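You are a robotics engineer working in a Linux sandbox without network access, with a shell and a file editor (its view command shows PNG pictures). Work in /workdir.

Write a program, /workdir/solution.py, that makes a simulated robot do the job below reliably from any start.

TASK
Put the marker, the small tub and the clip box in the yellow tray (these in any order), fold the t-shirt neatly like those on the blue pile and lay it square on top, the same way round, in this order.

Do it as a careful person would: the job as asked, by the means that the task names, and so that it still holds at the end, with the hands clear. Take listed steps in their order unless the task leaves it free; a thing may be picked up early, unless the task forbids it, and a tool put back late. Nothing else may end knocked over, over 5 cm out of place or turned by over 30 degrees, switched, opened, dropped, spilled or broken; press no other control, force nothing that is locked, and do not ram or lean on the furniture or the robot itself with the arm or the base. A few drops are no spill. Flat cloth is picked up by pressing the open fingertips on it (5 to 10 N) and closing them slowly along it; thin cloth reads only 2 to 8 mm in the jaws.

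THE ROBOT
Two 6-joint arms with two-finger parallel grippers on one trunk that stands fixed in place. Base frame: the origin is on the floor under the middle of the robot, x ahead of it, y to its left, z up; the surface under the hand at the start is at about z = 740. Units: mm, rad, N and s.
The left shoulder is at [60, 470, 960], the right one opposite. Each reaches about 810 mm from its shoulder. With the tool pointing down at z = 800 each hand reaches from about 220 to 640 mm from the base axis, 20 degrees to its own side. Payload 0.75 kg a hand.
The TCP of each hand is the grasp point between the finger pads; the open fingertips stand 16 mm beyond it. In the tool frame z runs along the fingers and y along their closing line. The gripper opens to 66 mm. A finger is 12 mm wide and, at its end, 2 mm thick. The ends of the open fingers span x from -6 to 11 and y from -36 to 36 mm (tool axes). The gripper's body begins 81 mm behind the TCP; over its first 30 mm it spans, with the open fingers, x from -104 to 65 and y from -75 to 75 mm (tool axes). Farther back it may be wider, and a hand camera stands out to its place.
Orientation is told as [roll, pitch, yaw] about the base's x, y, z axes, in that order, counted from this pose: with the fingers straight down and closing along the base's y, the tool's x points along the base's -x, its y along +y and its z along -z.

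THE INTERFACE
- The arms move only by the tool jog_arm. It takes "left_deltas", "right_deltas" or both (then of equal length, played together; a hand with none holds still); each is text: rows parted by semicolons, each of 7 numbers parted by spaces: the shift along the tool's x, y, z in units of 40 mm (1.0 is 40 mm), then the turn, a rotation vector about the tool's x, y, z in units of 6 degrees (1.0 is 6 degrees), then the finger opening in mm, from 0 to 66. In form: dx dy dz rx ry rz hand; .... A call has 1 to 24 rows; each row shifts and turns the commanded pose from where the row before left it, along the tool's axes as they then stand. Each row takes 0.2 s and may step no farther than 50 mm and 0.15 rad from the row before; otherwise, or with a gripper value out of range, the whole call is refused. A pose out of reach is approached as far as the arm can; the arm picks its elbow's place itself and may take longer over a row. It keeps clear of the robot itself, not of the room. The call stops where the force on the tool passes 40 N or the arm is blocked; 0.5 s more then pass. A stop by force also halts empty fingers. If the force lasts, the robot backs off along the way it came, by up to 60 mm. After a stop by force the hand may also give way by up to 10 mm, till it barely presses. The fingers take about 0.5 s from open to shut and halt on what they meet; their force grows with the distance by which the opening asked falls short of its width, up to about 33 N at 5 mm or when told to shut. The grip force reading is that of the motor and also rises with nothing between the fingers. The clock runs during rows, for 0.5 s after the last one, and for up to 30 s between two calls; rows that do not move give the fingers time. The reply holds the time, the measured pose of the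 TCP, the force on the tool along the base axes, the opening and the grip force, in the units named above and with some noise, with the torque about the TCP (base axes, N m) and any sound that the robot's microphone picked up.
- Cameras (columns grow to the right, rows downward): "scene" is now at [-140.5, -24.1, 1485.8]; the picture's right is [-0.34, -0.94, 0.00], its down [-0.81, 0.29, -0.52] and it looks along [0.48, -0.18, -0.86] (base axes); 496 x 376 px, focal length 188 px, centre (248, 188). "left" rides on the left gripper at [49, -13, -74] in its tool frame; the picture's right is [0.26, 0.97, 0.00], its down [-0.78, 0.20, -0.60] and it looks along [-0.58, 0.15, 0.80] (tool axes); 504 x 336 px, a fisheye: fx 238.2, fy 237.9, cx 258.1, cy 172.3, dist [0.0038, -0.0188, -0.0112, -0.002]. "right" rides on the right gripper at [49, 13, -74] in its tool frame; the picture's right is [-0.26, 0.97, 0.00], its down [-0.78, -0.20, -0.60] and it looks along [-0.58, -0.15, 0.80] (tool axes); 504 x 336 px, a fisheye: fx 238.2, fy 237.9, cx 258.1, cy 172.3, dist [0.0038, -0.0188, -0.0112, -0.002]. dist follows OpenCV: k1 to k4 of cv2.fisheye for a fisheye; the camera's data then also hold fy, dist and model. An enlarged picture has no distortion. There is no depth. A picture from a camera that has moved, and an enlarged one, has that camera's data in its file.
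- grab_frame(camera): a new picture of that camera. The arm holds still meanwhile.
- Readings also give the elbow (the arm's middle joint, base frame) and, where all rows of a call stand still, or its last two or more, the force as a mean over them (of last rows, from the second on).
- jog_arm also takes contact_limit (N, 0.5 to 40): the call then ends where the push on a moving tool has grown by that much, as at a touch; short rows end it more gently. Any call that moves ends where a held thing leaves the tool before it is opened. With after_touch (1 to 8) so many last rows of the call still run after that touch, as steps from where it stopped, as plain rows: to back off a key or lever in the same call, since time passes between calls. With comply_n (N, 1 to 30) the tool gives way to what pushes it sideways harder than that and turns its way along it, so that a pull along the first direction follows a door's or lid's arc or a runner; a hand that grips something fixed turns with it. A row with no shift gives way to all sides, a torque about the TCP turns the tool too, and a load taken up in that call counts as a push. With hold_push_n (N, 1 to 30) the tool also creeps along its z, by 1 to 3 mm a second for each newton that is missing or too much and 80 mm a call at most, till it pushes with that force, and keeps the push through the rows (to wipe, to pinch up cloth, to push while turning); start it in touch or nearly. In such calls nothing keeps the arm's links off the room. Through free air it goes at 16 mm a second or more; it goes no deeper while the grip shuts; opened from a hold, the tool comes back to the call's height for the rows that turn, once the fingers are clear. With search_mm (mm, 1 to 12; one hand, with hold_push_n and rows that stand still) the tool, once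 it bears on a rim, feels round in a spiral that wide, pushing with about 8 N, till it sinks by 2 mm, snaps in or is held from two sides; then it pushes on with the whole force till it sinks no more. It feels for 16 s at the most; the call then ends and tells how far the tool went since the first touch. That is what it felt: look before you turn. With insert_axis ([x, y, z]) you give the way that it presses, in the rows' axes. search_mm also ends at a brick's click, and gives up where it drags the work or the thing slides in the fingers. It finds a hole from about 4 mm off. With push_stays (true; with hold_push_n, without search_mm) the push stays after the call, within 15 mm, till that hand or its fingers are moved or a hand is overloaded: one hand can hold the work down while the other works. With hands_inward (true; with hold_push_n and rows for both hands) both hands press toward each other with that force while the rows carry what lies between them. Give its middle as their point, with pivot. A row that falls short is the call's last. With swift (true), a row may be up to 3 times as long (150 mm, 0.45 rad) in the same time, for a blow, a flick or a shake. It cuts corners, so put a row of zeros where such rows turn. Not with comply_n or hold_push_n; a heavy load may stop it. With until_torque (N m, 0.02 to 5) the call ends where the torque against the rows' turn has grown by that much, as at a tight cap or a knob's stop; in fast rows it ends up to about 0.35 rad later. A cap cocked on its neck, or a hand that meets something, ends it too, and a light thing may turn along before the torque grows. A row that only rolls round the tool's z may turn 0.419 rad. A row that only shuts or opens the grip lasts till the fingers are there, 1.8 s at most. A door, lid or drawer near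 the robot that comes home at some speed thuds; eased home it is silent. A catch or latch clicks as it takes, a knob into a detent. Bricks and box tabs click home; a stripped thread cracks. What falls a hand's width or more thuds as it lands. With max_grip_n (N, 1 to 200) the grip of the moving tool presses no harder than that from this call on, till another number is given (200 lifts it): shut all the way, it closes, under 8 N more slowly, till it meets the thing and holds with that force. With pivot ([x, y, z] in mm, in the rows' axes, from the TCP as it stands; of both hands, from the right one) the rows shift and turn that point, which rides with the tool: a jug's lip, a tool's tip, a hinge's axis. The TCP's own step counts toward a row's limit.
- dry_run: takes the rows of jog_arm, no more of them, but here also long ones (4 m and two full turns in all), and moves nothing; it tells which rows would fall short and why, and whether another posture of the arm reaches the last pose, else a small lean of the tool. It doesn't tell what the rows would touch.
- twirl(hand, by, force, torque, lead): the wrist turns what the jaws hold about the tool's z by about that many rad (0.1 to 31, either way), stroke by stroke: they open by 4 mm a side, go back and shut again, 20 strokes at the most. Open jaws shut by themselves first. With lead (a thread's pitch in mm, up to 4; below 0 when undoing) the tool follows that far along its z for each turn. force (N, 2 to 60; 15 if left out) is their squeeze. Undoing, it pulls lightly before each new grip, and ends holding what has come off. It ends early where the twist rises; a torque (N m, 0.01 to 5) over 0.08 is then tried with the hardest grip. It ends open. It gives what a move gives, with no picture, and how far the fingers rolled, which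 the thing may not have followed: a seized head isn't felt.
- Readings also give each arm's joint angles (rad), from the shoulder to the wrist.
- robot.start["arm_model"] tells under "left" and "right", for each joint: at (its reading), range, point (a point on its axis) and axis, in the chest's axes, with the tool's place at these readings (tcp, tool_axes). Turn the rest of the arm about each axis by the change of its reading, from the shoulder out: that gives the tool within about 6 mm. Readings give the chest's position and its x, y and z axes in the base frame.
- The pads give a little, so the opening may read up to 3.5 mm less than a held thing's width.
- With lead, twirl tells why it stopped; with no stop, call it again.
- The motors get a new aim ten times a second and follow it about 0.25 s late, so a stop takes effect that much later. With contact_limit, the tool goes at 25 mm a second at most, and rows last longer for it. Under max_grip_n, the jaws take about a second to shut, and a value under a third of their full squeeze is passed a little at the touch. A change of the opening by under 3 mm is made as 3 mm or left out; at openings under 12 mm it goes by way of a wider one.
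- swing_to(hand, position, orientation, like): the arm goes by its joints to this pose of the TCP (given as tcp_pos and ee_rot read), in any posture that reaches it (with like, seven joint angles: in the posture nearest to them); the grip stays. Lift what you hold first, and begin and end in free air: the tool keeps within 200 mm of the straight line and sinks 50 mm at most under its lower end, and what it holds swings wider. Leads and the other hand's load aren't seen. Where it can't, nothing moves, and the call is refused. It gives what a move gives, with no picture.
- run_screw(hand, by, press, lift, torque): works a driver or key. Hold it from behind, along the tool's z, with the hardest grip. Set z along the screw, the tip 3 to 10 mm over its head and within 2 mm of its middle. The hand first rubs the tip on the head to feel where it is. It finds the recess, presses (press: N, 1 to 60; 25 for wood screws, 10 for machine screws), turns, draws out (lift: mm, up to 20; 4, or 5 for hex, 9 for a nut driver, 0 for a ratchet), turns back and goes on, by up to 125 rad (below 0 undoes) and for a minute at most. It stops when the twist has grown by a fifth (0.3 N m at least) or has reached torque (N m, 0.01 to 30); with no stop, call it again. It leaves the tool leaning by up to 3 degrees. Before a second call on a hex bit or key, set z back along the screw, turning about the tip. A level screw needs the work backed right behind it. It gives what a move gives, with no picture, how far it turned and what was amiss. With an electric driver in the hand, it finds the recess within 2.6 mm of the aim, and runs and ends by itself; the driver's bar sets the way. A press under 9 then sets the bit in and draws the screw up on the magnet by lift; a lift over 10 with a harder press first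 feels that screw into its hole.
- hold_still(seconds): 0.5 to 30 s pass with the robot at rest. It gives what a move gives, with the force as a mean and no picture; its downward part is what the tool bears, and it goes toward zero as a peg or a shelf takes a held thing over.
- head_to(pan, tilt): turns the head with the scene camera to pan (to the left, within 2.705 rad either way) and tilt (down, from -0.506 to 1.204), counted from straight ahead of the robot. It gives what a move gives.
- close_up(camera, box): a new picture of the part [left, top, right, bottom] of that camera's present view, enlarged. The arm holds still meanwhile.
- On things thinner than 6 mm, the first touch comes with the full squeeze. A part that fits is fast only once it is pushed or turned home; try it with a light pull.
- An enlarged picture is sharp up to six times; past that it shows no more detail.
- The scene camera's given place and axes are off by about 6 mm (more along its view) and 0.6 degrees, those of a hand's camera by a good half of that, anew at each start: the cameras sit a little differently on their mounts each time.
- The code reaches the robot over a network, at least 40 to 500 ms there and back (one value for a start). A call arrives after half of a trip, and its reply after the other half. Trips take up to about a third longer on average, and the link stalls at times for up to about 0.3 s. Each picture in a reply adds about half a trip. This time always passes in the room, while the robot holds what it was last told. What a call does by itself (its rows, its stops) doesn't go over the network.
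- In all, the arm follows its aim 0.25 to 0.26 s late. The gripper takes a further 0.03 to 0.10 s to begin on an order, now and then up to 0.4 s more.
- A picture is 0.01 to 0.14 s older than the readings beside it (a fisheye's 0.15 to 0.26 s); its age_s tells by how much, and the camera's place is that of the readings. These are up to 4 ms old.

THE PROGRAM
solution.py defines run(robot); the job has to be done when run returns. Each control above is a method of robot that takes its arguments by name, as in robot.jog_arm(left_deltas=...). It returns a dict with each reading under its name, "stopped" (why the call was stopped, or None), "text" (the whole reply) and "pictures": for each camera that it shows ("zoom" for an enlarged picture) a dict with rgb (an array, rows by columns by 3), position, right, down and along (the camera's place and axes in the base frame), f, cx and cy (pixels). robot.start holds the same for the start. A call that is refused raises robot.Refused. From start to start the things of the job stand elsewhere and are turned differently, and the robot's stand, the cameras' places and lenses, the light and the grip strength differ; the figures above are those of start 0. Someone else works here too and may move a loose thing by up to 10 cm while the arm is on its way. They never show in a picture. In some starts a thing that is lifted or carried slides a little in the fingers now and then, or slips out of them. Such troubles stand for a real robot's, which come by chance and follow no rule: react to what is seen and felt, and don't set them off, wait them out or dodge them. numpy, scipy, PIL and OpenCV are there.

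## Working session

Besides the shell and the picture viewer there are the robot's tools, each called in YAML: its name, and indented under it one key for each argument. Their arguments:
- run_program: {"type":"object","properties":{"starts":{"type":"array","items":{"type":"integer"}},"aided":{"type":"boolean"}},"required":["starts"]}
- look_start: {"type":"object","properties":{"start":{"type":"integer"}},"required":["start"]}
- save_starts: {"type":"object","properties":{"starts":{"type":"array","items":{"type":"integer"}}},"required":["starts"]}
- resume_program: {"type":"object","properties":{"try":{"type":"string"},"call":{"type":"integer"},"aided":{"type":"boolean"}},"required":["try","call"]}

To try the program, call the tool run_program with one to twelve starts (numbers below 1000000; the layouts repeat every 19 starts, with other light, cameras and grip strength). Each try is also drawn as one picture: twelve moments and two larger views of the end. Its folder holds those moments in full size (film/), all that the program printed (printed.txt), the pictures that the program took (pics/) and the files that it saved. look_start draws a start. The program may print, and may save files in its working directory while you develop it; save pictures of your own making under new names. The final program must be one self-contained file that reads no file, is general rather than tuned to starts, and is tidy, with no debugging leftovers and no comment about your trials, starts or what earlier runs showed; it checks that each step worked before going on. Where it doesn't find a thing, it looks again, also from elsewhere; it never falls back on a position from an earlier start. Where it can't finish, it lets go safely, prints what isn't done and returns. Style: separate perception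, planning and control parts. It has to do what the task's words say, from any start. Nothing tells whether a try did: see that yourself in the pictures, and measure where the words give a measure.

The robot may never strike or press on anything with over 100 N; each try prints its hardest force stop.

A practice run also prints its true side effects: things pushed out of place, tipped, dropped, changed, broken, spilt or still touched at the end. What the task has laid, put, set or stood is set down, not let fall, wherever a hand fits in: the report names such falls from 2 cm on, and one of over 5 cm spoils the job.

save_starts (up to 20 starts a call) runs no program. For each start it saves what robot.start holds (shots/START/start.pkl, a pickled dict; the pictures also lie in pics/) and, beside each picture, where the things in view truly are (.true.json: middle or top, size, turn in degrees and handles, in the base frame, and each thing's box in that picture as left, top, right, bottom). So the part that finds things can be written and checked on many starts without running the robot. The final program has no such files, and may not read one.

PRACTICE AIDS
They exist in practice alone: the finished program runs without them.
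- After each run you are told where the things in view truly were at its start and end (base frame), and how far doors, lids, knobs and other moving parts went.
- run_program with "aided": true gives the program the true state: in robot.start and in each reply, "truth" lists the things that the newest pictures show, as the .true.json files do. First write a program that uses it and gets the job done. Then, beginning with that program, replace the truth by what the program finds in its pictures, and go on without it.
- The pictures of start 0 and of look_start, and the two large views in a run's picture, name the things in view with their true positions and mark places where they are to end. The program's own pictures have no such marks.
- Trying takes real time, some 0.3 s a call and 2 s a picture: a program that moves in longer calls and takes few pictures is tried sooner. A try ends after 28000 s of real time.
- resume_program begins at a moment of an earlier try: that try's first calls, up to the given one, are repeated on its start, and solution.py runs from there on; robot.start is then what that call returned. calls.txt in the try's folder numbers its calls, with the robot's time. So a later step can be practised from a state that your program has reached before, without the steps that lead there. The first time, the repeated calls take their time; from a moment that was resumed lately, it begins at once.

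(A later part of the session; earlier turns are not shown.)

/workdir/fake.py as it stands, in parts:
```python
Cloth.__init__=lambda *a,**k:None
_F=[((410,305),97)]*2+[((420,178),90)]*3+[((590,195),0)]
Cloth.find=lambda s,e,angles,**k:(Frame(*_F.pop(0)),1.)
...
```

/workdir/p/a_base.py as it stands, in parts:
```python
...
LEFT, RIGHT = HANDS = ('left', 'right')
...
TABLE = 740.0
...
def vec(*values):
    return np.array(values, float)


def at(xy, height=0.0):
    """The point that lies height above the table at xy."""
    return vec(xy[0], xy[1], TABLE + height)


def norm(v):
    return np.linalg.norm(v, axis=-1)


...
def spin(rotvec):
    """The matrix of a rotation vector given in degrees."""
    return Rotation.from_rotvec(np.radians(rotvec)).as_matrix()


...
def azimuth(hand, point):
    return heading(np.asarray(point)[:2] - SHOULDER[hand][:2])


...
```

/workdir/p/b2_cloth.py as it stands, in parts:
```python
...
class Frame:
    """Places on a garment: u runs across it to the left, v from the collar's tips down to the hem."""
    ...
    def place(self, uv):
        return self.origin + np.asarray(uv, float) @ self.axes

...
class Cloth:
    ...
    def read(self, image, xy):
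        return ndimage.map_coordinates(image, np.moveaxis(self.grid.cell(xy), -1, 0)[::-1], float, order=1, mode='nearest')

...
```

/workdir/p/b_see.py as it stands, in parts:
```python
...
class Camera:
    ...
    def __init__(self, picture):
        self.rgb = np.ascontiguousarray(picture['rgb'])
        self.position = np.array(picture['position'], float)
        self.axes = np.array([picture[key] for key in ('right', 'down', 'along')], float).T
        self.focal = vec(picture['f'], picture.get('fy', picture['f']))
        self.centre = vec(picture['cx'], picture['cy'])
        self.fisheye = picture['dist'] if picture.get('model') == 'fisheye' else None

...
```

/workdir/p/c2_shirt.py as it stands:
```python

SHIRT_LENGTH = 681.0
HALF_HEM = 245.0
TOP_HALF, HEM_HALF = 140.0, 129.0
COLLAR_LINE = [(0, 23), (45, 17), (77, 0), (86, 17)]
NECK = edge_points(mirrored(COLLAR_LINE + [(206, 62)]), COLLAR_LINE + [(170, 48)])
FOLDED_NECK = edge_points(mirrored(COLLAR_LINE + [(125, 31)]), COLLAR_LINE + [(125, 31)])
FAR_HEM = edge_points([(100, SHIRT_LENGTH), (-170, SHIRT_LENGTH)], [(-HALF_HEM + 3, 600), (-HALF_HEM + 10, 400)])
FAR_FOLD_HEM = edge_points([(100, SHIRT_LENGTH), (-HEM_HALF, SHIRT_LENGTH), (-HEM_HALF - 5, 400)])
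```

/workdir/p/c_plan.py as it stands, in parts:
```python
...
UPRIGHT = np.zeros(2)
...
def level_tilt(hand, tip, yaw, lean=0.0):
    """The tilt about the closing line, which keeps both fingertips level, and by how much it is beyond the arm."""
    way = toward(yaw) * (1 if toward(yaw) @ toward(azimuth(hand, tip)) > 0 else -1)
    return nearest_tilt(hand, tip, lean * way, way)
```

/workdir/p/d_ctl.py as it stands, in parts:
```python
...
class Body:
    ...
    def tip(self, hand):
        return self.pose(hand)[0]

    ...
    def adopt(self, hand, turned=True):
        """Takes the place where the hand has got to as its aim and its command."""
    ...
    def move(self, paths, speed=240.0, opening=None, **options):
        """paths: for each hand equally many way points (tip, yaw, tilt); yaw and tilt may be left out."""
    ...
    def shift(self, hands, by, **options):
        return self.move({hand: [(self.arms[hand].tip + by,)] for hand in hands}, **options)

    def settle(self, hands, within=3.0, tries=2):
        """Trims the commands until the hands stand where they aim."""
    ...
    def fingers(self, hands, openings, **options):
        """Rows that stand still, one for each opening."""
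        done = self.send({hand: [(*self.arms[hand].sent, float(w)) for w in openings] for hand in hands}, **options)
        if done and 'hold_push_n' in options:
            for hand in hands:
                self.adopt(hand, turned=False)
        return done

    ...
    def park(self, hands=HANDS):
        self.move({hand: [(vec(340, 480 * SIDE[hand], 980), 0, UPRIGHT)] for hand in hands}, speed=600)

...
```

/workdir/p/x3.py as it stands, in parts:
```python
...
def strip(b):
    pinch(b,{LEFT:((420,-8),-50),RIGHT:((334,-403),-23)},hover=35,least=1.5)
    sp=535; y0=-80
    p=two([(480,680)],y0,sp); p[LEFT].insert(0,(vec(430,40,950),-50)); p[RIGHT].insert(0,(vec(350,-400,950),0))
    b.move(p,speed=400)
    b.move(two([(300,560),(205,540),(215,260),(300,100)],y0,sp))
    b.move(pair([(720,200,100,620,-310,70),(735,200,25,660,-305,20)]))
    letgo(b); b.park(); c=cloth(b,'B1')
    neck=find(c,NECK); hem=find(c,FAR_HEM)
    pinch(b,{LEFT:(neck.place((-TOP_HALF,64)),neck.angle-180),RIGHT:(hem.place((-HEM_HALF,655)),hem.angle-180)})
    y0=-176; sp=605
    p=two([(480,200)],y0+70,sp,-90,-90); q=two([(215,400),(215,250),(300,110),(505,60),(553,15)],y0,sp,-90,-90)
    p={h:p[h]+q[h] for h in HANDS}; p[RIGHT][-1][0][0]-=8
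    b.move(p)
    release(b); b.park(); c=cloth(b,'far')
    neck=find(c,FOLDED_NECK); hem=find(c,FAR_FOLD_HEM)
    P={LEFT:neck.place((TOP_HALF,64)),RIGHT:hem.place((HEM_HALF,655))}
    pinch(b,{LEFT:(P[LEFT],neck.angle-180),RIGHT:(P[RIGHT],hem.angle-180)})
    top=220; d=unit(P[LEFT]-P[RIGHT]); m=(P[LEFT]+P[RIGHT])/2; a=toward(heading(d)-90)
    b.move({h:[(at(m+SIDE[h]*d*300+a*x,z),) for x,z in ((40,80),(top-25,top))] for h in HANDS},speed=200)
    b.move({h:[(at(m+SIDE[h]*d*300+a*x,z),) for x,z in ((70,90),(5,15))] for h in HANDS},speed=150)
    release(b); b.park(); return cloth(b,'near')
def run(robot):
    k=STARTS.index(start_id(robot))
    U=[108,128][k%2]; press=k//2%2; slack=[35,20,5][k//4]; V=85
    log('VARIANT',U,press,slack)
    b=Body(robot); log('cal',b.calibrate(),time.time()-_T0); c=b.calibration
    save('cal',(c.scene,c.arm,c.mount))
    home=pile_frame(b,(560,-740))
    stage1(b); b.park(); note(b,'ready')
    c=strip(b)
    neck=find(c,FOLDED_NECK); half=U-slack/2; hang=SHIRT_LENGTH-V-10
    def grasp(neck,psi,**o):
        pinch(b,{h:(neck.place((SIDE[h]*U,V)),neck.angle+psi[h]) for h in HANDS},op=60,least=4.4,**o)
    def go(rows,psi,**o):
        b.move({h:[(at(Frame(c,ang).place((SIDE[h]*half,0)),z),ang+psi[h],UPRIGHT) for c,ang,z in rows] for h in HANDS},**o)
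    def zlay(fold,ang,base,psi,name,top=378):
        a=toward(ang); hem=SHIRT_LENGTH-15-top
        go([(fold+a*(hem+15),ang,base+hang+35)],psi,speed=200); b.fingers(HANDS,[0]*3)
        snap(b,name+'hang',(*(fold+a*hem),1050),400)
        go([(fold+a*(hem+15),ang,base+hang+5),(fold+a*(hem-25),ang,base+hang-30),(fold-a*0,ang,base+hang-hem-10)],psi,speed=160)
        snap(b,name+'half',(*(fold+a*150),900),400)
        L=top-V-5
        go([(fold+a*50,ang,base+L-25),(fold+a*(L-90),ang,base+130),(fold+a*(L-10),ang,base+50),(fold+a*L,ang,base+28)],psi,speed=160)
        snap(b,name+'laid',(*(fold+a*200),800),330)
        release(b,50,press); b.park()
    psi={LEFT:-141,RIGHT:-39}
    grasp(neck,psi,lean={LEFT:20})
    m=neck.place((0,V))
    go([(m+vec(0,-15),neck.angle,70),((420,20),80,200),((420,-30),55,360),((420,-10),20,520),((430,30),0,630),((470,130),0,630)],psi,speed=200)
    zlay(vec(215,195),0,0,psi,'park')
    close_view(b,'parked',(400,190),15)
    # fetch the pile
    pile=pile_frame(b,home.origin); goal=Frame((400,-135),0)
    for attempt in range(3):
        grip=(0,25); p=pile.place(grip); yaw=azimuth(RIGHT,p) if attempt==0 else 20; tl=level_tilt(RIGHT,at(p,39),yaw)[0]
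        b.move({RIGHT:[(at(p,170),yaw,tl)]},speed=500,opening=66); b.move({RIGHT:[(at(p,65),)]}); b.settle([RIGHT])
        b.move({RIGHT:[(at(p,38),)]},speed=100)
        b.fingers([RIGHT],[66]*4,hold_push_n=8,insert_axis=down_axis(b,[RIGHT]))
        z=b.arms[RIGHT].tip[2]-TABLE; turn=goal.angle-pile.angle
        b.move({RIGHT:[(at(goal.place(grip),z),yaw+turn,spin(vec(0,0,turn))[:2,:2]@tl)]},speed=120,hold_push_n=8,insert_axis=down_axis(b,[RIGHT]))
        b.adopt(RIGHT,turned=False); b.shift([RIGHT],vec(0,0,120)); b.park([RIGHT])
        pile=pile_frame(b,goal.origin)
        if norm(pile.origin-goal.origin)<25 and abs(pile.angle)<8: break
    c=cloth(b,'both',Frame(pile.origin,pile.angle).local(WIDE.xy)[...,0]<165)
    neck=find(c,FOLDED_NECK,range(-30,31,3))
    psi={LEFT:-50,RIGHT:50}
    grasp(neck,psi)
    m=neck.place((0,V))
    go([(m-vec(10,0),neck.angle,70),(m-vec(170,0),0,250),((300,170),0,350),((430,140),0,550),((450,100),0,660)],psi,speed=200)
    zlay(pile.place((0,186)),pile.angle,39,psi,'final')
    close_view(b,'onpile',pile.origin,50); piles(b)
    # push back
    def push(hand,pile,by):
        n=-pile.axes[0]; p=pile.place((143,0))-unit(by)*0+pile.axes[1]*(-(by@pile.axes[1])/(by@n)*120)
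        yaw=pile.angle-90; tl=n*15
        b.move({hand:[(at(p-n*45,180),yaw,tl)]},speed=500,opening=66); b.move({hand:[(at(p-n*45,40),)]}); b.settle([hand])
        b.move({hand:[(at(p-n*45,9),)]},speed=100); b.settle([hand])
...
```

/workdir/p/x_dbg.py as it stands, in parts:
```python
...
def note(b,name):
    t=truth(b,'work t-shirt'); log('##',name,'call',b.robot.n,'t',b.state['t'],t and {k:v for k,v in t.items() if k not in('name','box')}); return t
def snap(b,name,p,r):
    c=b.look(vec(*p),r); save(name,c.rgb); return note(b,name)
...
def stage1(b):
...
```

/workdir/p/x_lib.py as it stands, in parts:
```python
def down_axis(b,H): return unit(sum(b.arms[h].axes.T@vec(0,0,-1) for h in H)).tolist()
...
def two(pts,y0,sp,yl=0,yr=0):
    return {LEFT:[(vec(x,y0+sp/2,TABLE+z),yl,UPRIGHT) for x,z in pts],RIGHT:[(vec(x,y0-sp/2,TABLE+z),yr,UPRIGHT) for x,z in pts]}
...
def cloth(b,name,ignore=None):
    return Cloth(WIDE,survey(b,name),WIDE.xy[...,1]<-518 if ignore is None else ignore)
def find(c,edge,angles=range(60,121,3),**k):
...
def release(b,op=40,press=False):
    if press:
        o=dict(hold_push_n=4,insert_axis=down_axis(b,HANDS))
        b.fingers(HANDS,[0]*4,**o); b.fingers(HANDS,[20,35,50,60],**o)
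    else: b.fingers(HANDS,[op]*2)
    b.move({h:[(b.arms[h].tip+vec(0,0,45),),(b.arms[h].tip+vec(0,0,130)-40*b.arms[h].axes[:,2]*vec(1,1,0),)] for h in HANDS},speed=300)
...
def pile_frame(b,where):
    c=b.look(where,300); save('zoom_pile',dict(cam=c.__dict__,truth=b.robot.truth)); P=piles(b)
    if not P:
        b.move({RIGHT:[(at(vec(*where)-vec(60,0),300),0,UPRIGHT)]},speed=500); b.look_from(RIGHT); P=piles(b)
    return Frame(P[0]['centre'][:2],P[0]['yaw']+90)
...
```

```bash
cd /workdir && python3 - <<'EOF'
s=open('p/x3.py').read()
s=s.replace("y0=-176; sp=605","y0=-222; sp=605").replace("p=two([(480,200)],y0+70,sp,-90,-90)","p=two([(480,200)],y0+110,sp,-90,-90)")
a=s.index("    # fetch the pile"); b=s.index("    c=cloth(b,'both'")
s=s[:a]+"    pile=drag(b,aside,Frame((392,-112),0))\n"+s[b:]
s=s.replace("def run(robot):",'''def drag(b,pile,goal):
    for attempt in range(3):
        grip=(0,25); p=pile.place(grip); yaw=azimuth(RIGHT,p) if attempt==0 else 20; tl=level_tilt(RIGHT,at(p,39),yaw)[0]
        b.move({RIGHT:[(at(p,170),yaw,tl)]},speed=500,opening=66); b.move({RIGHT:[(at(p,65),)]}); b.settle([RIGHT])
        b.move({RIGHT:[(at(p,38),)]},speed=100)
        b.fingers([RIGHT],[66]*4,hold_push_n=8,insert_axis=down_axis(b,[RIGHT]))
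        z=b.arms[RIGHT].tip[2]-TABLE; turn=goal.angle-pile.angle
        b.move({RIGHT:[(at(goal.place(grip),z),yaw+turn,spin(vec(0,0,turn))[:2,:2]@tl)]},speed=120,hold_push_n=8,insert_axis=down_axis(b,[RIGHT]))
        b.adopt(RIGHT,turned=False); b.shift([RIGHT],vec(0,0,120)); b.move({RIGHT:[(vec(250,-650,1000),-20,UPRIGHT)]},speed=500)
        pile=pile_frame(b,goal.origin)
        if norm(pile.origin-goal.origin)<22 and abs(pile.angle)<8: break
    b.park(); return pile
def run(robot):''')
s=s.replace("stage1(b); b.park(); note(b,'ready')","stage1(b); b.park(); aside=drag(b,home,Frame((home.origin[0],-785),0)); note(b,'ready')")
s=s.replace("""    go([(m+vec(0,-15),neck.angle,70),((420,20),80,200),((420,-30),55,360),((420,-10),20,520),((430,30),0,630),((470,130),0,630)],psi,speed=200)
    zlay(vec(215,195),0,0,psi,'park')
""","""    go([(m+vec(0,-15),neck.angle,70),((420,-20),80,200),((420,-60),55,360),((410,-30),20,520),((380,40),0,hang+40),((250,205),0,hang+35)],psi,speed=200)
    b.fingers(HANDS,[0]*3); snap(b,'parkhang',(250,205,1050),400)
    go([((250,205),0,hang+5),((285,205),0,hang-30),((420,205),0,hang-170),((235,205),0,hang-350)],psi,speed=160)
    snap(b,'parkhalf',(330,205,900),400)
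    go([((270,205),0,hang-380),((410,205),0,110),((480,205),0,50),((490,205),0,22)],psi,speed=160)
    snap(b,'parklaid',(400,205,800),330)
    release(b,50,press); b.park()
""")
s=s.replace("go([(fold+a*(hem+15),ang,base+hang+35)],psi,speed=200)","go([(fold+a*(hem+10),ang,base+hang+20)],psi,speed=200)").replace("(fold+a*(hem+15),ang,base+hang+5),","(fold+a*(hem+10),ang,base+hang),")
s=s.replace("((300,170),0,350),((430,140),0,550),((450,100),0,660)]","((380,190),0,400),((330,150),0,580),((400,60),0,660)]")
open('p/x3.py','w').write(s)
s=open('p/x_lib.py').read()
s=s.replace("WIDE.xy[...,1]<-518","WIDE.xy[...,1]<-600")
open('p/x_lib.py','w').write(s)
EOF
sed -i 's/(420,178)/(420,130)/; s/(590,195)/(575,205)/' fake.py
./mk.sh a_base.py b_see.py b2_cloth.py c_plan.py c2_shirt.py d_ctl.py x_dbg.py x_lib.py x3.py; python3 mock.py 0 2 16 && grep tilts tmp/mock/log.txt
```

```text
0 ok 253
2 ok 252
16 ok 255
tilts {'left': (array([ 1.1, -1.3]), np.float64(0.0)), 'right': (array([-7.1,  3. ]), np.float64(0.0))}
tilts {'left': (array([ 0., -0.]), np.float64(0.0)), 'right': (array([-0.,  0.]), np.float64(0.0))}
tilts {'left': (array([ 0., -0.]), np.float64(0.0)), 'right': (array([-0. ,  3.2]), np.float64(0.0))}
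tilts {'left': (array([ 7.1, -8.7]), np.float64(0.0)), 'right': (array([23.6, 29.1]), np.float64(0.0))}
tilts {'left': (array([ 0., -0.]), np.float64(0.0)), 'right': (array([20.2, 24.1]), np.float64(0.0))}
```

run_program:
  starts: [0,2,3,4,6,7,9,10,11,12,13,16]
  aided: true

```text
start 0: the program ran to its end; ended at 365 s after 240 calls; force stops 0; side effects: none; picture: runs/014_start0/film.png
truly, at the start (base frame, mm): marker middle [644.0, 165.0, 750.0], turned -50.0 degrees; yellow tray top [347.0, 167.0, 744.0], turned -89.0 degrees; small tub middle [491.0, 227.0, 763.0], turned -79.0 degrees; clip box middle [515.0, 84.0, 754.0], turned -105.0 degrees; work t-shirt middle [543.0, -171.0, 757.0], its own corners (two of the hem, then the upper outer ends) [[769.0, -450.0, 742.0], [291.0, -436.0, 742.0], [457.0, 14.0, 743.0], [637.0, -1.0, 741.0]], the middle of its top edge [566.0, -48.0, 776.0], 49% lying open; yellow tray middle [347.0, 167.0, 755.0], turned -89.0 degrees
truly, at the end (base frame, mm): marker middle [654.0, 432.0, 754.0], turned -88.0 degrees; yellow tray top [693.0, 421.0, 744.0], turned -89.0 degrees; small tub middle [726.0, 468.0, 767.0], turned -84.0 degrees; clip box middle [720.0, 375.0, 758.0], turned -89.0 degrees; work t-shirt middle [514.0, -750.0, 794.0], its own corners (two of the hem, then the upper outer ends) [[576.0, -661.0, 781.0], [604.0, -770.0, 780.0], [474.0, -854.0, 786.0], [448.0, -628.0, 797.0]], the middle of its top edge [575.0, -728.0, 789.0], 26% lying open; folded blue t-shirt middle [521.0, -746.0, 769.0], turned -79.0 degrees; folded blue t-shirt middle [536.0, -733.0, 749.0], turned -82.0 degrees; yellow tray middle [693.0, 421.0, 755.0], turned -89.0 degrees

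start 2: the program ran to its end; ended at 387 s after 263 calls; force stops 0; side effects: none; picture: runs/014_start2/film.png
truly, at the start (base frame, mm): marker middle [660.0, 170.0, 750.0], turned -77.0 degrees; yellow tray top [356.0, 161.0, 744.0], turned -94.0 degrees; small tub middle [513.0, 242.0, 763.0], turned -73.0 degrees; clip box middle [518.0, 136.0, 754.0], turned -93.0 degrees; work t-shirt middle [543.0, -171.0, 757.0], its own corners (two of the hem, then the upper outer ends) [[769.0, -450.0, 742.0], [291.0, -436.0, 742.0], [457.0, 14.0, 743.0], [637.0, -1.0, 741.0]], the middle of its top edge [566.0, -48.0, 776.0], 49% lying open; yellow tray middle [356.0, 161.0, 755.0], turned -94.0 degrees
truly, at the end (base frame, mm): marker middle [647.0, 421.0, 754.0], turned -94.0 degrees; yellow tray top [685.0, 422.0, 744.0], turned -94.0 degrees; small tub middle [718.0, 469.0, 767.0], turned -78.0 degrees; clip box middle [704.0, 377.0, 758.0], turned -94.0 degrees; work t-shirt middle [557.0, -739.0, 786.0], its own corners (two of the hem, then the upper outer ends) [[655.0, -596.0, 769.0], [650.0, -772.0, 780.0], [524.0, -863.0, 784.0], [526.0, -579.0, 741.0]], the middle of its top edge [691.0, -729.0, 800.0], 30% lying open; folded blue t-shirt middle [559.0, -752.0, 769.0], turned -85.0 degrees; folded blue t-shirt middle [573.0, -737.0, 749.0], turned -87.0 degrees; yellow tray middle [685.0, 422.0, 755.0], turned -94.0 degrees

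start 3: the program ran to its end; ended at 373 s after 267 calls; force stops 0; side effects: none; picture: runs/014_start3/film.png
truly, at the start (base frame, mm): marker middle [569.0, 117.0, 750.0], turned -92.0 degrees; yellow tray top [346.0, 233.0, 744.0], turned -90.0 degrees; small tub middle [494.0, 239.0, 763.0], turned -80.0 degrees; clip box middle [497.0, 126.0, 754.0], turned -131.0 degrees; work t-shirt middle [543.0, -171.0, 757.0], its own corners (two of the hem, then the upper outer ends) [[769.0, -450.0, 742.0], [291.0, -436.0, 742.0], [457.0, 14.0, 743.0], [637.0, -1.0, 741.0]], the middle of its top edge [566.0, -48.0, 776.0], 49% lying open; yellow tray middle [346.0, 233.0, 755.0], turned -90.0 degrees
truly, at the end (base frame, mm): marker middle [548.0, 131.0, 750.0], turned -89.0 degrees; yellow tray top [587.0, 392.0, 744.0], turned -123.0 degrees; small tub middle [636.0, 433.0, 767.0], turned -114.0 degrees; clip box middle [582.0, 349.0, 758.0], turned -123.0 degrees; work t-shirt middle [587.0, -733.0, 796.0], its own corners (two of the hem, then the upper outer ends) [[672.0, -638.0, 781.0], [667.0, -804.0, 780.0], [542.0, -817.0, 807.0], [541.0, -619.0, 787.0]], the middle of its top edge [678.0, -718.0, 785.0], 26% lying open; yellow tray middle [587.0, 392.0, 755.0], turned -123.0 degrees; folded blue t-shirt middle [592.0, -727.0, 769.0], turned -83.0 degrees; folded blue t-shirt middle [605.0, -714.0, 749.0], turned -85.0 degrees

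start 4: the program ran to its end; ended at 519 s after 345 calls; force stops 0; side effects: none; picture: runs/014_start4/film.png
truly, at the start (base frame, mm): marker middle [609.0, 145.0, 750.0], turned -73.0 degrees; yellow tray top [362.0, 210.0, 744.0], turned -90.0 degrees; small tub middle [504.0, 238.0, 763.0], turned -73.0 degrees; clip box middle [497.0, 127.0, 754.0], turned -101.0 degrees; work t-shirt middle [543.0, -171.0, 757.0], its own corners (two of the hem, then the upper outer ends) [[769.0, -449.0, 742.0], [292.0, -436.0, 742.0], [457.0, 14.0, 743.0], [637.0, 0.0, 741.0]], the middle of its top edge [566.0, -48.0, 776.0], 49% lying open; yellow tray middle [362.0, 210.0, 755.0], turned -90.0 degrees
truly, at the end (base frame, mm): marker middle [656.0, 420.0, 754.0], turned -90.0 degrees; yellow tray top [697.0, 421.0, 744.0], turned -90.0 degrees; small tub middle [722.0, 469.0, 767.0], turned -73.0 degrees; clip box middle [497.0, 214.0, 754.0], turned -108.0 degrees; work t-shirt middle [614.0, -648.0, 804.0], its own corners (two of the hem, then the upper outer ends) [[687.0, -601.0, 775.0], [613.0, -512.0, 742.0], [664.0, -756.0, 792.0], [588.0, -590.0, 771.0]], the middle of its top edge [538.0, -561.0, 794.0], 18% lying open; folded blue t-shirt middle [557.0, -734.0, 769.0], turned -97.0 degrees; folded blue t-shirt middle [573.0, -739.0, 749.0], turned -99.0 degrees; yellow tray middle [697.0, 421.0, 755.0], turned -90.0 degrees

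start 6: the program ran to its end; ended at 378 s after 272 calls; force stops 0; side effects: none; picture: runs/014_start6/film.png
truly, at the start (base frame, mm): marker middle [624.0, 192.0, 750.0], turned -71.0 degrees; yellow tray top [365.0, 190.0, 744.0], turned -90.0 degrees; small tub middle [505.0, 253.0, 763.0], turned -78.0 degrees; clip box middle [510.0, 139.0, 754.0], turned -102.0 degrees; work t-shirt middle [543.0, -171.0, 757.0], its own corners (two of the hem, then the upper outer ends) [[769.0, -450.0, 742.0], [291.0, -436.0, 742.0], [457.0, 14.0, 743.0], [637.0, -1.0, 741.0]], the middle of its top edge [566.0, -48.0, 776.0], 49% lying open; yellow tray middle [365.0, 190.0, 755.0], turned -90.0 degrees
truly, at the end (base frame, mm): marker middle [651.0, 423.0, 754.0], turned -90.0 degrees; yellow tray top [692.0, 422.0, 744.0], turned -90.0 degrees; small tub middle [722.0, 468.0, 767.0], turned -80.0 degrees; clip box middle [716.0, 374.0, 758.0], turned -89.0 degrees; work t-shirt middle [552.0, -761.0, 791.0], its own corners (two of the hem, then the upper outer ends) [[680.0, -693.0, 781.0], [610.0, -824.0, 781.0], [497.0, -812.0, 788.0], [572.0, -604.0, 750.0]], the middle of its top edge [662.0, -771.0, 784.0], 29% lying open; folded blue t-shirt middle [560.0, -748.0, 769.0], turned -98.0 degrees; folded blue t-shirt middle [573.0, -754.0, 749.0], turned -98.0 degrees; yellow tray middle [692.0, 422.0, 755.0], turned -90.0 degrees

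start 7: the program ran to its end; ended at 361 s after 254 calls; force stops 0; side effects: none; picture: runs/014_start7/film.png
truly, at the start (base frame, mm): marker middle [575.0, 169.0, 750.0], turned -88.0 degrees; yellow tray top [344.0, 221.0, 744.0], turned -91.0 degrees; small tub middle [502.0, 232.0, 763.0], turned -48.0 degrees; clip box middle [497.0, 105.0, 754.0], turned -74.0 degrees; work t-shirt middle [543.0, -171.0, 757.0], its own corners (two of the hem, then the upper outer ends) [[769.0, -450.0, 742.0], [291.0, -436.0, 742.0], [457.0, 14.0, 743.0], [637.0, -1.0, 741.0]], the middle of its top edge [566.0, -48.0, 776.0], 49% lying open; yellow tray middle [344.0, 221.0, 755.0], turned -91.0 degrees
truly, at the end (base frame, mm): marker middle [653.0, 424.0, 754.0], turned -92.0 degrees; yellow tray top [693.0, 424.0, 744.0], turned -91.0 degrees; small tub middle [725.0, 474.0, 767.0], turned -47.0 degrees; clip box middle [713.0, 382.0, 758.0], turned -91.0 degrees; work t-shirt middle [538.0, -770.0, 784.0], its own corners (two of the hem, then the upper outer ends) [[645.0, -592.0, 742.0], [591.0, -869.0, 781.0], [506.0, -956.0, 741.0], [470.0, -661.0, 783.0]], the middle of its top edge [616.0, -776.0, 796.0], 30% lying open; folded blue t-shirt middle [546.0, -769.0, 769.0], turned -85.0 degrees; folded blue t-shirt middle [566.0, -760.0, 749.0], turned -86.0 degrees; yellow tray middle [693.0, 424.0, 755.0], turned -91.0 degrees

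start 9: the program ran to its end; ended at 360 s after 236 calls; force stops 0; side effects: none; picture: runs/014_start9/film.png
truly, at the start (base frame, mm): marker middle [611.0, 139.0, 750.0], turned -60.0 degrees; yellow tray top [363.0, 180.0, 744.0], turned -95.0 degrees; small tub middle [508.0, 205.0, 763.0], turned -96.0 degrees; clip box middle [517.0, 125.0, 754.0], turned -87.0 degrees; work t-shirt middle [543.0, -171.0, 757.0], its own corners (two of the hem, then the upper outer ends) [[769.0, -450.0, 742.0], [291.0, -436.0, 742.0], [457.0, 14.0, 743.0], [637.0, -1.0, 741.0]], the middle of its top edge [566.0, -48.0, 776.0], 49% lying open; yellow tray middle [363.0, 180.0, 755.0], turned -95.0 degrees
truly, at the end (base frame, mm): marker middle [643.0, 430.0, 754.0], turned -96.0 degrees; yellow tray top [681.0, 421.0, 744.0], turned -95.0 degrees; small tub middle [718.0, 469.0, 767.0], turned -97.0 degrees; clip box middle [704.0, 378.0, 758.0], turned -95.0 degrees; work t-shirt middle [520.0, -748.0, 791.0], its own corners (two of the hem, then the upper outer ends) [[616.0, -602.0, 781.0], [603.0, -837.0, 781.0], [487.0, -829.0, 794.0], [497.0, -638.0, 784.0]], the middle of its top edge [612.0, -736.0, 797.0], 28% lying open; folded blue t-shirt middle [529.0, -729.0, 769.0], turned -85.0 degrees; folded blue t-shirt middle [540.0, -711.0, 749.0], turned -88.0 degrees; yellow tray middle [681.0, 421.0, 755.0], turned -95.0 degrees

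start 10: the program ran to its end; ended at 455 s after 260 calls; force stops 0; side effects: none; picture: runs/014_start10/film.png
truly, at the start (base frame, mm): marker middle [663.0, 112.0, 750.0], turned -53.0 degrees; yellow tray top [344.0, 156.0, 744.0], turned -88.0 degrees; small tub middle [493.0, 211.0, 763.0], turned -82.0 degrees; clip box middle [498.0, 64.0, 754.0], turned -114.0 degrees; work t-shirt middle [543.0, -171.0, 757.0], its own corners (two of the hem, then the upper outer ends) [[769.0, -449.0, 742.0], [292.0, -436.0, 742.0], [457.0, 14.0, 743.0], [637.0, 0.0, 741.0]], the middle of its top edge [566.0, -48.0, 776.0], 49% lying open; yellow tray middle [344.0, 156.0, 755.0], turned -88.0 degrees
truly, at the end (base frame, mm): marker middle [655.0, 420.0, 754.0], turned -88.0 degrees; yellow tray top [696.0, 421.0, 744.0], turned -88.0 degrees; small tub middle [729.0, 469.0, 767.0], turned -82.0 degrees; clip box middle [724.0, 380.0, 758.0], turned -88.0 degrees; work t-shirt middle [610.0, -732.0, 789.0], its own corners (two of the hem, then the upper outer ends) [[644.0, -513.0, 742.0], [717.0, -829.0, 781.0], [576.0, -820.0, 785.0], [538.0, -599.0, 781.0]], the middle of its top edge [728.0, -707.0, 801.0], 29% lying open; folded blue t-shirt middle [621.0, -729.0, 769.0], turned -81.0 degrees; yellow tray middle [696.0, 421.0, 755.0], turned -88.0 degrees; folded blue t-shirt middle [635.0, -714.0, 749.0], turned -84.0 degrees

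start 11: the program ran to its end; ended at 431 s after 245 calls; force stops 0; side effects: none; picture: runs/014_start11/film.png
truly, at the start (base frame, mm): marker middle [647.0, 130.0, 750.0], turned -104.0 degrees; yellow tray top [355.0, 179.0, 744.0], turned -95.0 degrees; small tub middle [510.0, 251.0, 763.0], turned -66.0 degrees; clip box middle [512.0, 145.0, 754.0], turned -102.0 degrees; work t-shirt middle [543.0, -171.0, 757.0], its own corners (two of the hem, then the upper outer ends) [[769.0, -449.0, 742.0], [292.0, -436.0, 742.0], [457.0, 14.0, 743.0], [637.0, 0.0, 741.0]], the middle of its top edge [566.0, -48.0, 776.0], 49% lying open; yellow tray middle [355.0, 179.0, 755.0], turned -95.0 degrees
truly, at the end (base frame, mm): marker middle [645.0, 422.0, 754.0], turned -96.0 degrees; yellow tray top [682.0, 418.0, 744.0], turned -96.0 degrees; small tub middle [721.0, 466.0, 767.0], turned -68.0 degrees; clip box middle [701.0, 373.0, 758.0], turned -96.0 degrees; work t-shirt middle [632.0, -717.0, 791.0], its own corners (two of the hem, then the upper outer ends) [[716.0, -570.0, 781.0], [789.0, -799.0, 780.0], [645.0, -862.0, 784.0], [583.0, -622.0, 798.0]], the middle of its top edge [740.0, -699.0, 789.0], 29% lying open; yellow tray middle [682.0, 418.0, 755.0], turned -96.0 degrees; folded blue t-shirt middle [644.0, -717.0, 769.0], turned -74.0 degrees

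start 12: the program crashed; ended at 475 s after 265 calls; force stops 0; side effects: tee pile was pushed out of place; picture: runs/014_start12/film.png
truly, at the start (base frame, mm): marker middle [583.0, 180.0, 750.0], turned -80.0 degrees; yellow tray top [341.0, 148.0, 744.0], turned -90.0 degrees; small tub middle [494.0, 215.0, 763.0], turned -68.0 degrees; clip box middle [510.0, 115.0, 754.0], turned -120.0 degrees; work t-shirt middle [543.0, -171.0, 757.0], its own corners (two of the hem, then the upper outer ends) [[769.0, -450.0, 742.0], [291.0, -436.0, 742.0], [457.0, 14.0, 743.0], [637.0, -1.0, 741.0]], the middle of its top edge [566.0, -48.0, 776.0], 49% lying open; yellow tray middle [341.0, 148.0, 755.0], turned -90.0 degrees
truly, at the end (base frame, mm): marker middle [652.0, 420.0, 754.0], turned -91.0 degrees; small tub middle [724.0, 473.0, 767.0], turned -68.0 degrees; clip box middle [715.0, 376.0, 758.0], turned -91.0 degrees; work t-shirt middle [383.0, -83.0, 784.0], its own corners (two of the hem, then the upper outer ends) [[504.0, 26.0, 747.0], [487.0, -245.0, 781.0], [349.0, -246.0, 785.0], [417.0, 81.0, 755.0]], the middle of its top edge [529.0, -143.0, 782.0], 33% lying open; folded blue t-shirt middle [399.0, -121.0, 769.0], turned -105.0 degrees; folded blue t-shirt middle [414.0, -125.0, 749.0], turned -107.0 degrees
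Traceback (most recent call last):
  File "solution.py", line 835, in run
    push(LEFT,pile,vec(30,-150))
    ~~~~^^^^^^^^^^^^^^^^^^^^^^^^
  File "solution.py", line 831, in push
    b.move({hand:[(at(p-n*45,180),yaw,tl)]},speed=500,opening=66); b.move({hand:[(at(p-n*45,40),)]}); b.settle([hand])
                                                                                                      ~~~~~~~~^^^^^^^^
  File "solution.py", line 585, in settle
    self.shift(off, np.zeros(3))
    ~~~~~~~~~~^^^^^^^^^^^^^^^^^^
  File "solution.py", line 570, in shift
    return self.move({hand: [(self.arms[hand].tip + by,)] for hand in hands}, **options)
           ~~~~~~~~~^^^^^^^^^^^^^^^^^^^^^^^^^^^^^^^^^^^^^^^^^^^^^^^^^^^^^^^^^^^^^^^^^^^^
  File "solution.py", line 548, in move
    raise Failure('no smooth path for the hands')
<run_path>.Failure: no smooth path for the hands

start 13: the program ran to its end; ended at 420 s after 287 calls; force stops 0; side effects: tee pile was pushed out of place; picture: runs/014_start13/film.png
truly, at the start (base frame, mm): marker middle [650.0, 169.0, 750.0], turned -111.0 degrees; yellow tray top [356.0, 181.0, 744.0], turned -93.0 degrees; small tub middle [513.0, 242.0, 763.0], turned -96.0 degrees; clip box middle [493.0, 75.0, 754.0], turned -129.0 degrees; work t-shirt middle [543.0, -171.0, 757.0], its own corners (two of the hem, then the upper outer ends) [[769.0, -450.0, 742.0], [291.0, -436.0, 742.0], [457.0, 14.0, 743.0], [637.0, -1.0, 741.0]], the middle of its top edge [566.0, -48.0, 776.0], 49% lying open; yellow tray middle [356.0, 181.0, 755.0], turned -93.0 degrees
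truly, at the end (base frame, mm): marker middle [643.0, 429.0, 754.0], turned -94.0 degrees; yellow tray top [685.0, 422.0, 744.0], turned -93.0 degrees; small tub middle [722.0, 473.0, 767.0], turned -102.0 degrees; clip box middle [707.0, 376.0, 758.0], turned -93.0 degrees; work t-shirt middle [453.0, -729.0, 787.0], its own corners (two of the hem, then the upper outer ends) [[633.0, -659.0, 742.0], [453.0, -815.0, 781.0], [359.0, -773.0, 789.0], [451.0, -589.0, 798.0]], the middle of its top edge [521.0, -761.0, 793.0], 29% lying open; folded blue t-shirt middle [463.0, -734.0, 769.0], turned -119.0 degrees; folded blue t-shirt middle [470.0, -729.0, 749.0], turned -119.0 degrees; yellow tray middle [685.0, 422.0, 755.0], turned -93.0 degrees

start 16: the program ran to its end; ended at 437 s after 275 calls; force stops 0; side effects: none; picture: runs/014_start16/film.png
truly, at the start (base frame, mm): marker middle [680.0, 152.0, 750.0], turned -58.0 degrees; yellow tray top [363.0, 206.0, 744.0], turned -96.0 degrees; small tub middle [499.0, 218.0, 763.0], turned -67.0 degrees; clip box middle [495.0, 97.0, 754.0], turned -104.0 degrees; work t-shirt middle [543.0, -171.0, 757.0], its own corners (two of the hem, then the upper outer ends) [[769.0, -450.0, 742.0], [291.0, -436.0, 742.0], [457.0, 14.0, 743.0], [637.0, -1.0, 741.0]], the middle of its top edge [566.0, -48.0, 776.0], 49% lying open; yellow tray middle [363.0, 206.0, 755.0], turned -96.0 degrees
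truly, at the end (base frame, mm): marker middle [646.0, 428.0, 754.0], turned -98.0 degrees; yellow tray top [683.0, 418.0, 744.0], turned -97.0 degrees; small tub middle [724.0, 462.0, 767.0], turned -69.0 degrees; clip box middle [703.0, 371.0, 758.0], turned -96.0 degrees; work t-shirt middle [574.0, -756.0, 782.0], its own corners (two of the hem, then the upper outer ends) [[670.0, -599.0, 748.0], [613.0, -828.0, 781.0], [516.0, -855.0, 784.0], [555.0, -583.0, 741.0]], the middle of its top edge [690.0, -758.0, 794.0], 32% lying open; folded blue t-shirt middle [575.0, -747.0, 769.0], turned -92.0 degrees; yellow tray middle [683.0, 418.0, 755.0], turned -97.0 degrees; folded blue t-shirt middle [591.0, -748.0, 749.0], turned -95.0 degrees
```

```bash
cd /workdir && python3 ms.py 014 top_near 4 tmp/a.png && python3 ms.py 014 mid_parked 4 tmp/b.png && python3 ms.py 014 mid_onpile 4 tmp/c.png; for s in 0 2 3 4 6 7 9 10 11 12 13 16; do echo "== $s $(grep VARIANT runs/014_start$s/log.txt) $(grep PINCH runs/014_start$s/log.txt | sed "s/PINCH//; s/'left', /L/g; s/'right', /R/g; s/, [0-9.]*)/)/g; s/[(),]//g" | tr -d '\n')"; done
```

```text
== 0 VARIANT 108 0 35  [L4.4 R3.6] [L3.6 R4.2] [L4.2 R0.0] [R0.0] [R2.1] [L4.8 R6.7] [L5.1 R4.6]
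== 2 VARIANT 128 0 35  [L6.7 R3.4] [L4.2 R3.4] [L4.2 R0.0] [R0.0] [R0.0] [L3.4 R5.6] [L4.5] [L3.9 R4.2] [L3.6 R6.2] [L3.9]
== 3 VARIANT 108 1 35  [L5.4 R3.7] [L3.9 R3.9] [L3.6 R1.7] [R2.6] [R3.9] [L3.7 R6.0] [L6.5] [L6.0 R6.1]
== 4 VARIANT 128 1 35  [L4.8 R3.4] [L2.1 R2.9] [L0.0] [L4.4] [L4.2 R0.0] [R0.0] [R2.1] [L3.4 R4.4] [L4.0] [L3.6] [L4.2 R0.0] [L4.0 R0.0] [L3.4 R0.0]
== 6 VARIANT 108 0 20  [L4.5 R3.8] [L3.8 R2.2] [R3.2] [L3.5 R0.0] [R0.0] [R0.0] [L4.2 R4.8] [L5.8] [L4.8 R6.4]
== 7 VARIANT 128 0 20  [L4.9 R4.2] [L3.1 R3.1] [L4.2 R0.0] [R0.0] [R0.0] [L3.8 R3.5] [L3.8 R3.5] [L4.9 R3.8] [L4.5 R6.3]
== 9 VARIANT 108 1 20  [L4.5 R3.4] [L3.6 R4.8] [L3.4 R0.0] [R0.0] [R0.0] [L5.9 R5.9] [L7.0 R7.3]
== 10 VARIANT 128 1 20  [L5.2 R3.3] [L3.0 R6.3] [L3.3 R0.0] [R2.2] [R5.9] [L4.1 R6.7] [L5.9] [L5.9 R4.8]
== 11 VARIANT 108 0 5  [L3.9 R3.0] [L3.3 R3.6] [L4.5 R0.0] [R0.0] [R0.0] [L5.1 R4.2] [R4.8] [L6.0 R6.9]
== 12 VARIANT 128 0 5  [L4.1 R3.7] [L3.7 R3.2] [L3.5 R0.0] [R0.0] [R0.0] [L4.1 R4.8] [L3.7] [L3.5] [L4.4 R3.9] [R4.8]
== 13 VARIANT 108 1 5  [L4.1 R3.8] [L3.8 R3.4] [L3.6 R0.0] [R0.0] [R0.0] [L3.6 R6.6] [L5.7] [L6.6 R5.0]
== 16 VARIANT 128 1 5  [L4.9 R3.6] [L3.6 R3.1] [L3.4 R0.0] [R0.0] [R0.0] [L4.4 R4.6] [L4.1 R5.4] [L3.4] [L3.2]
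```

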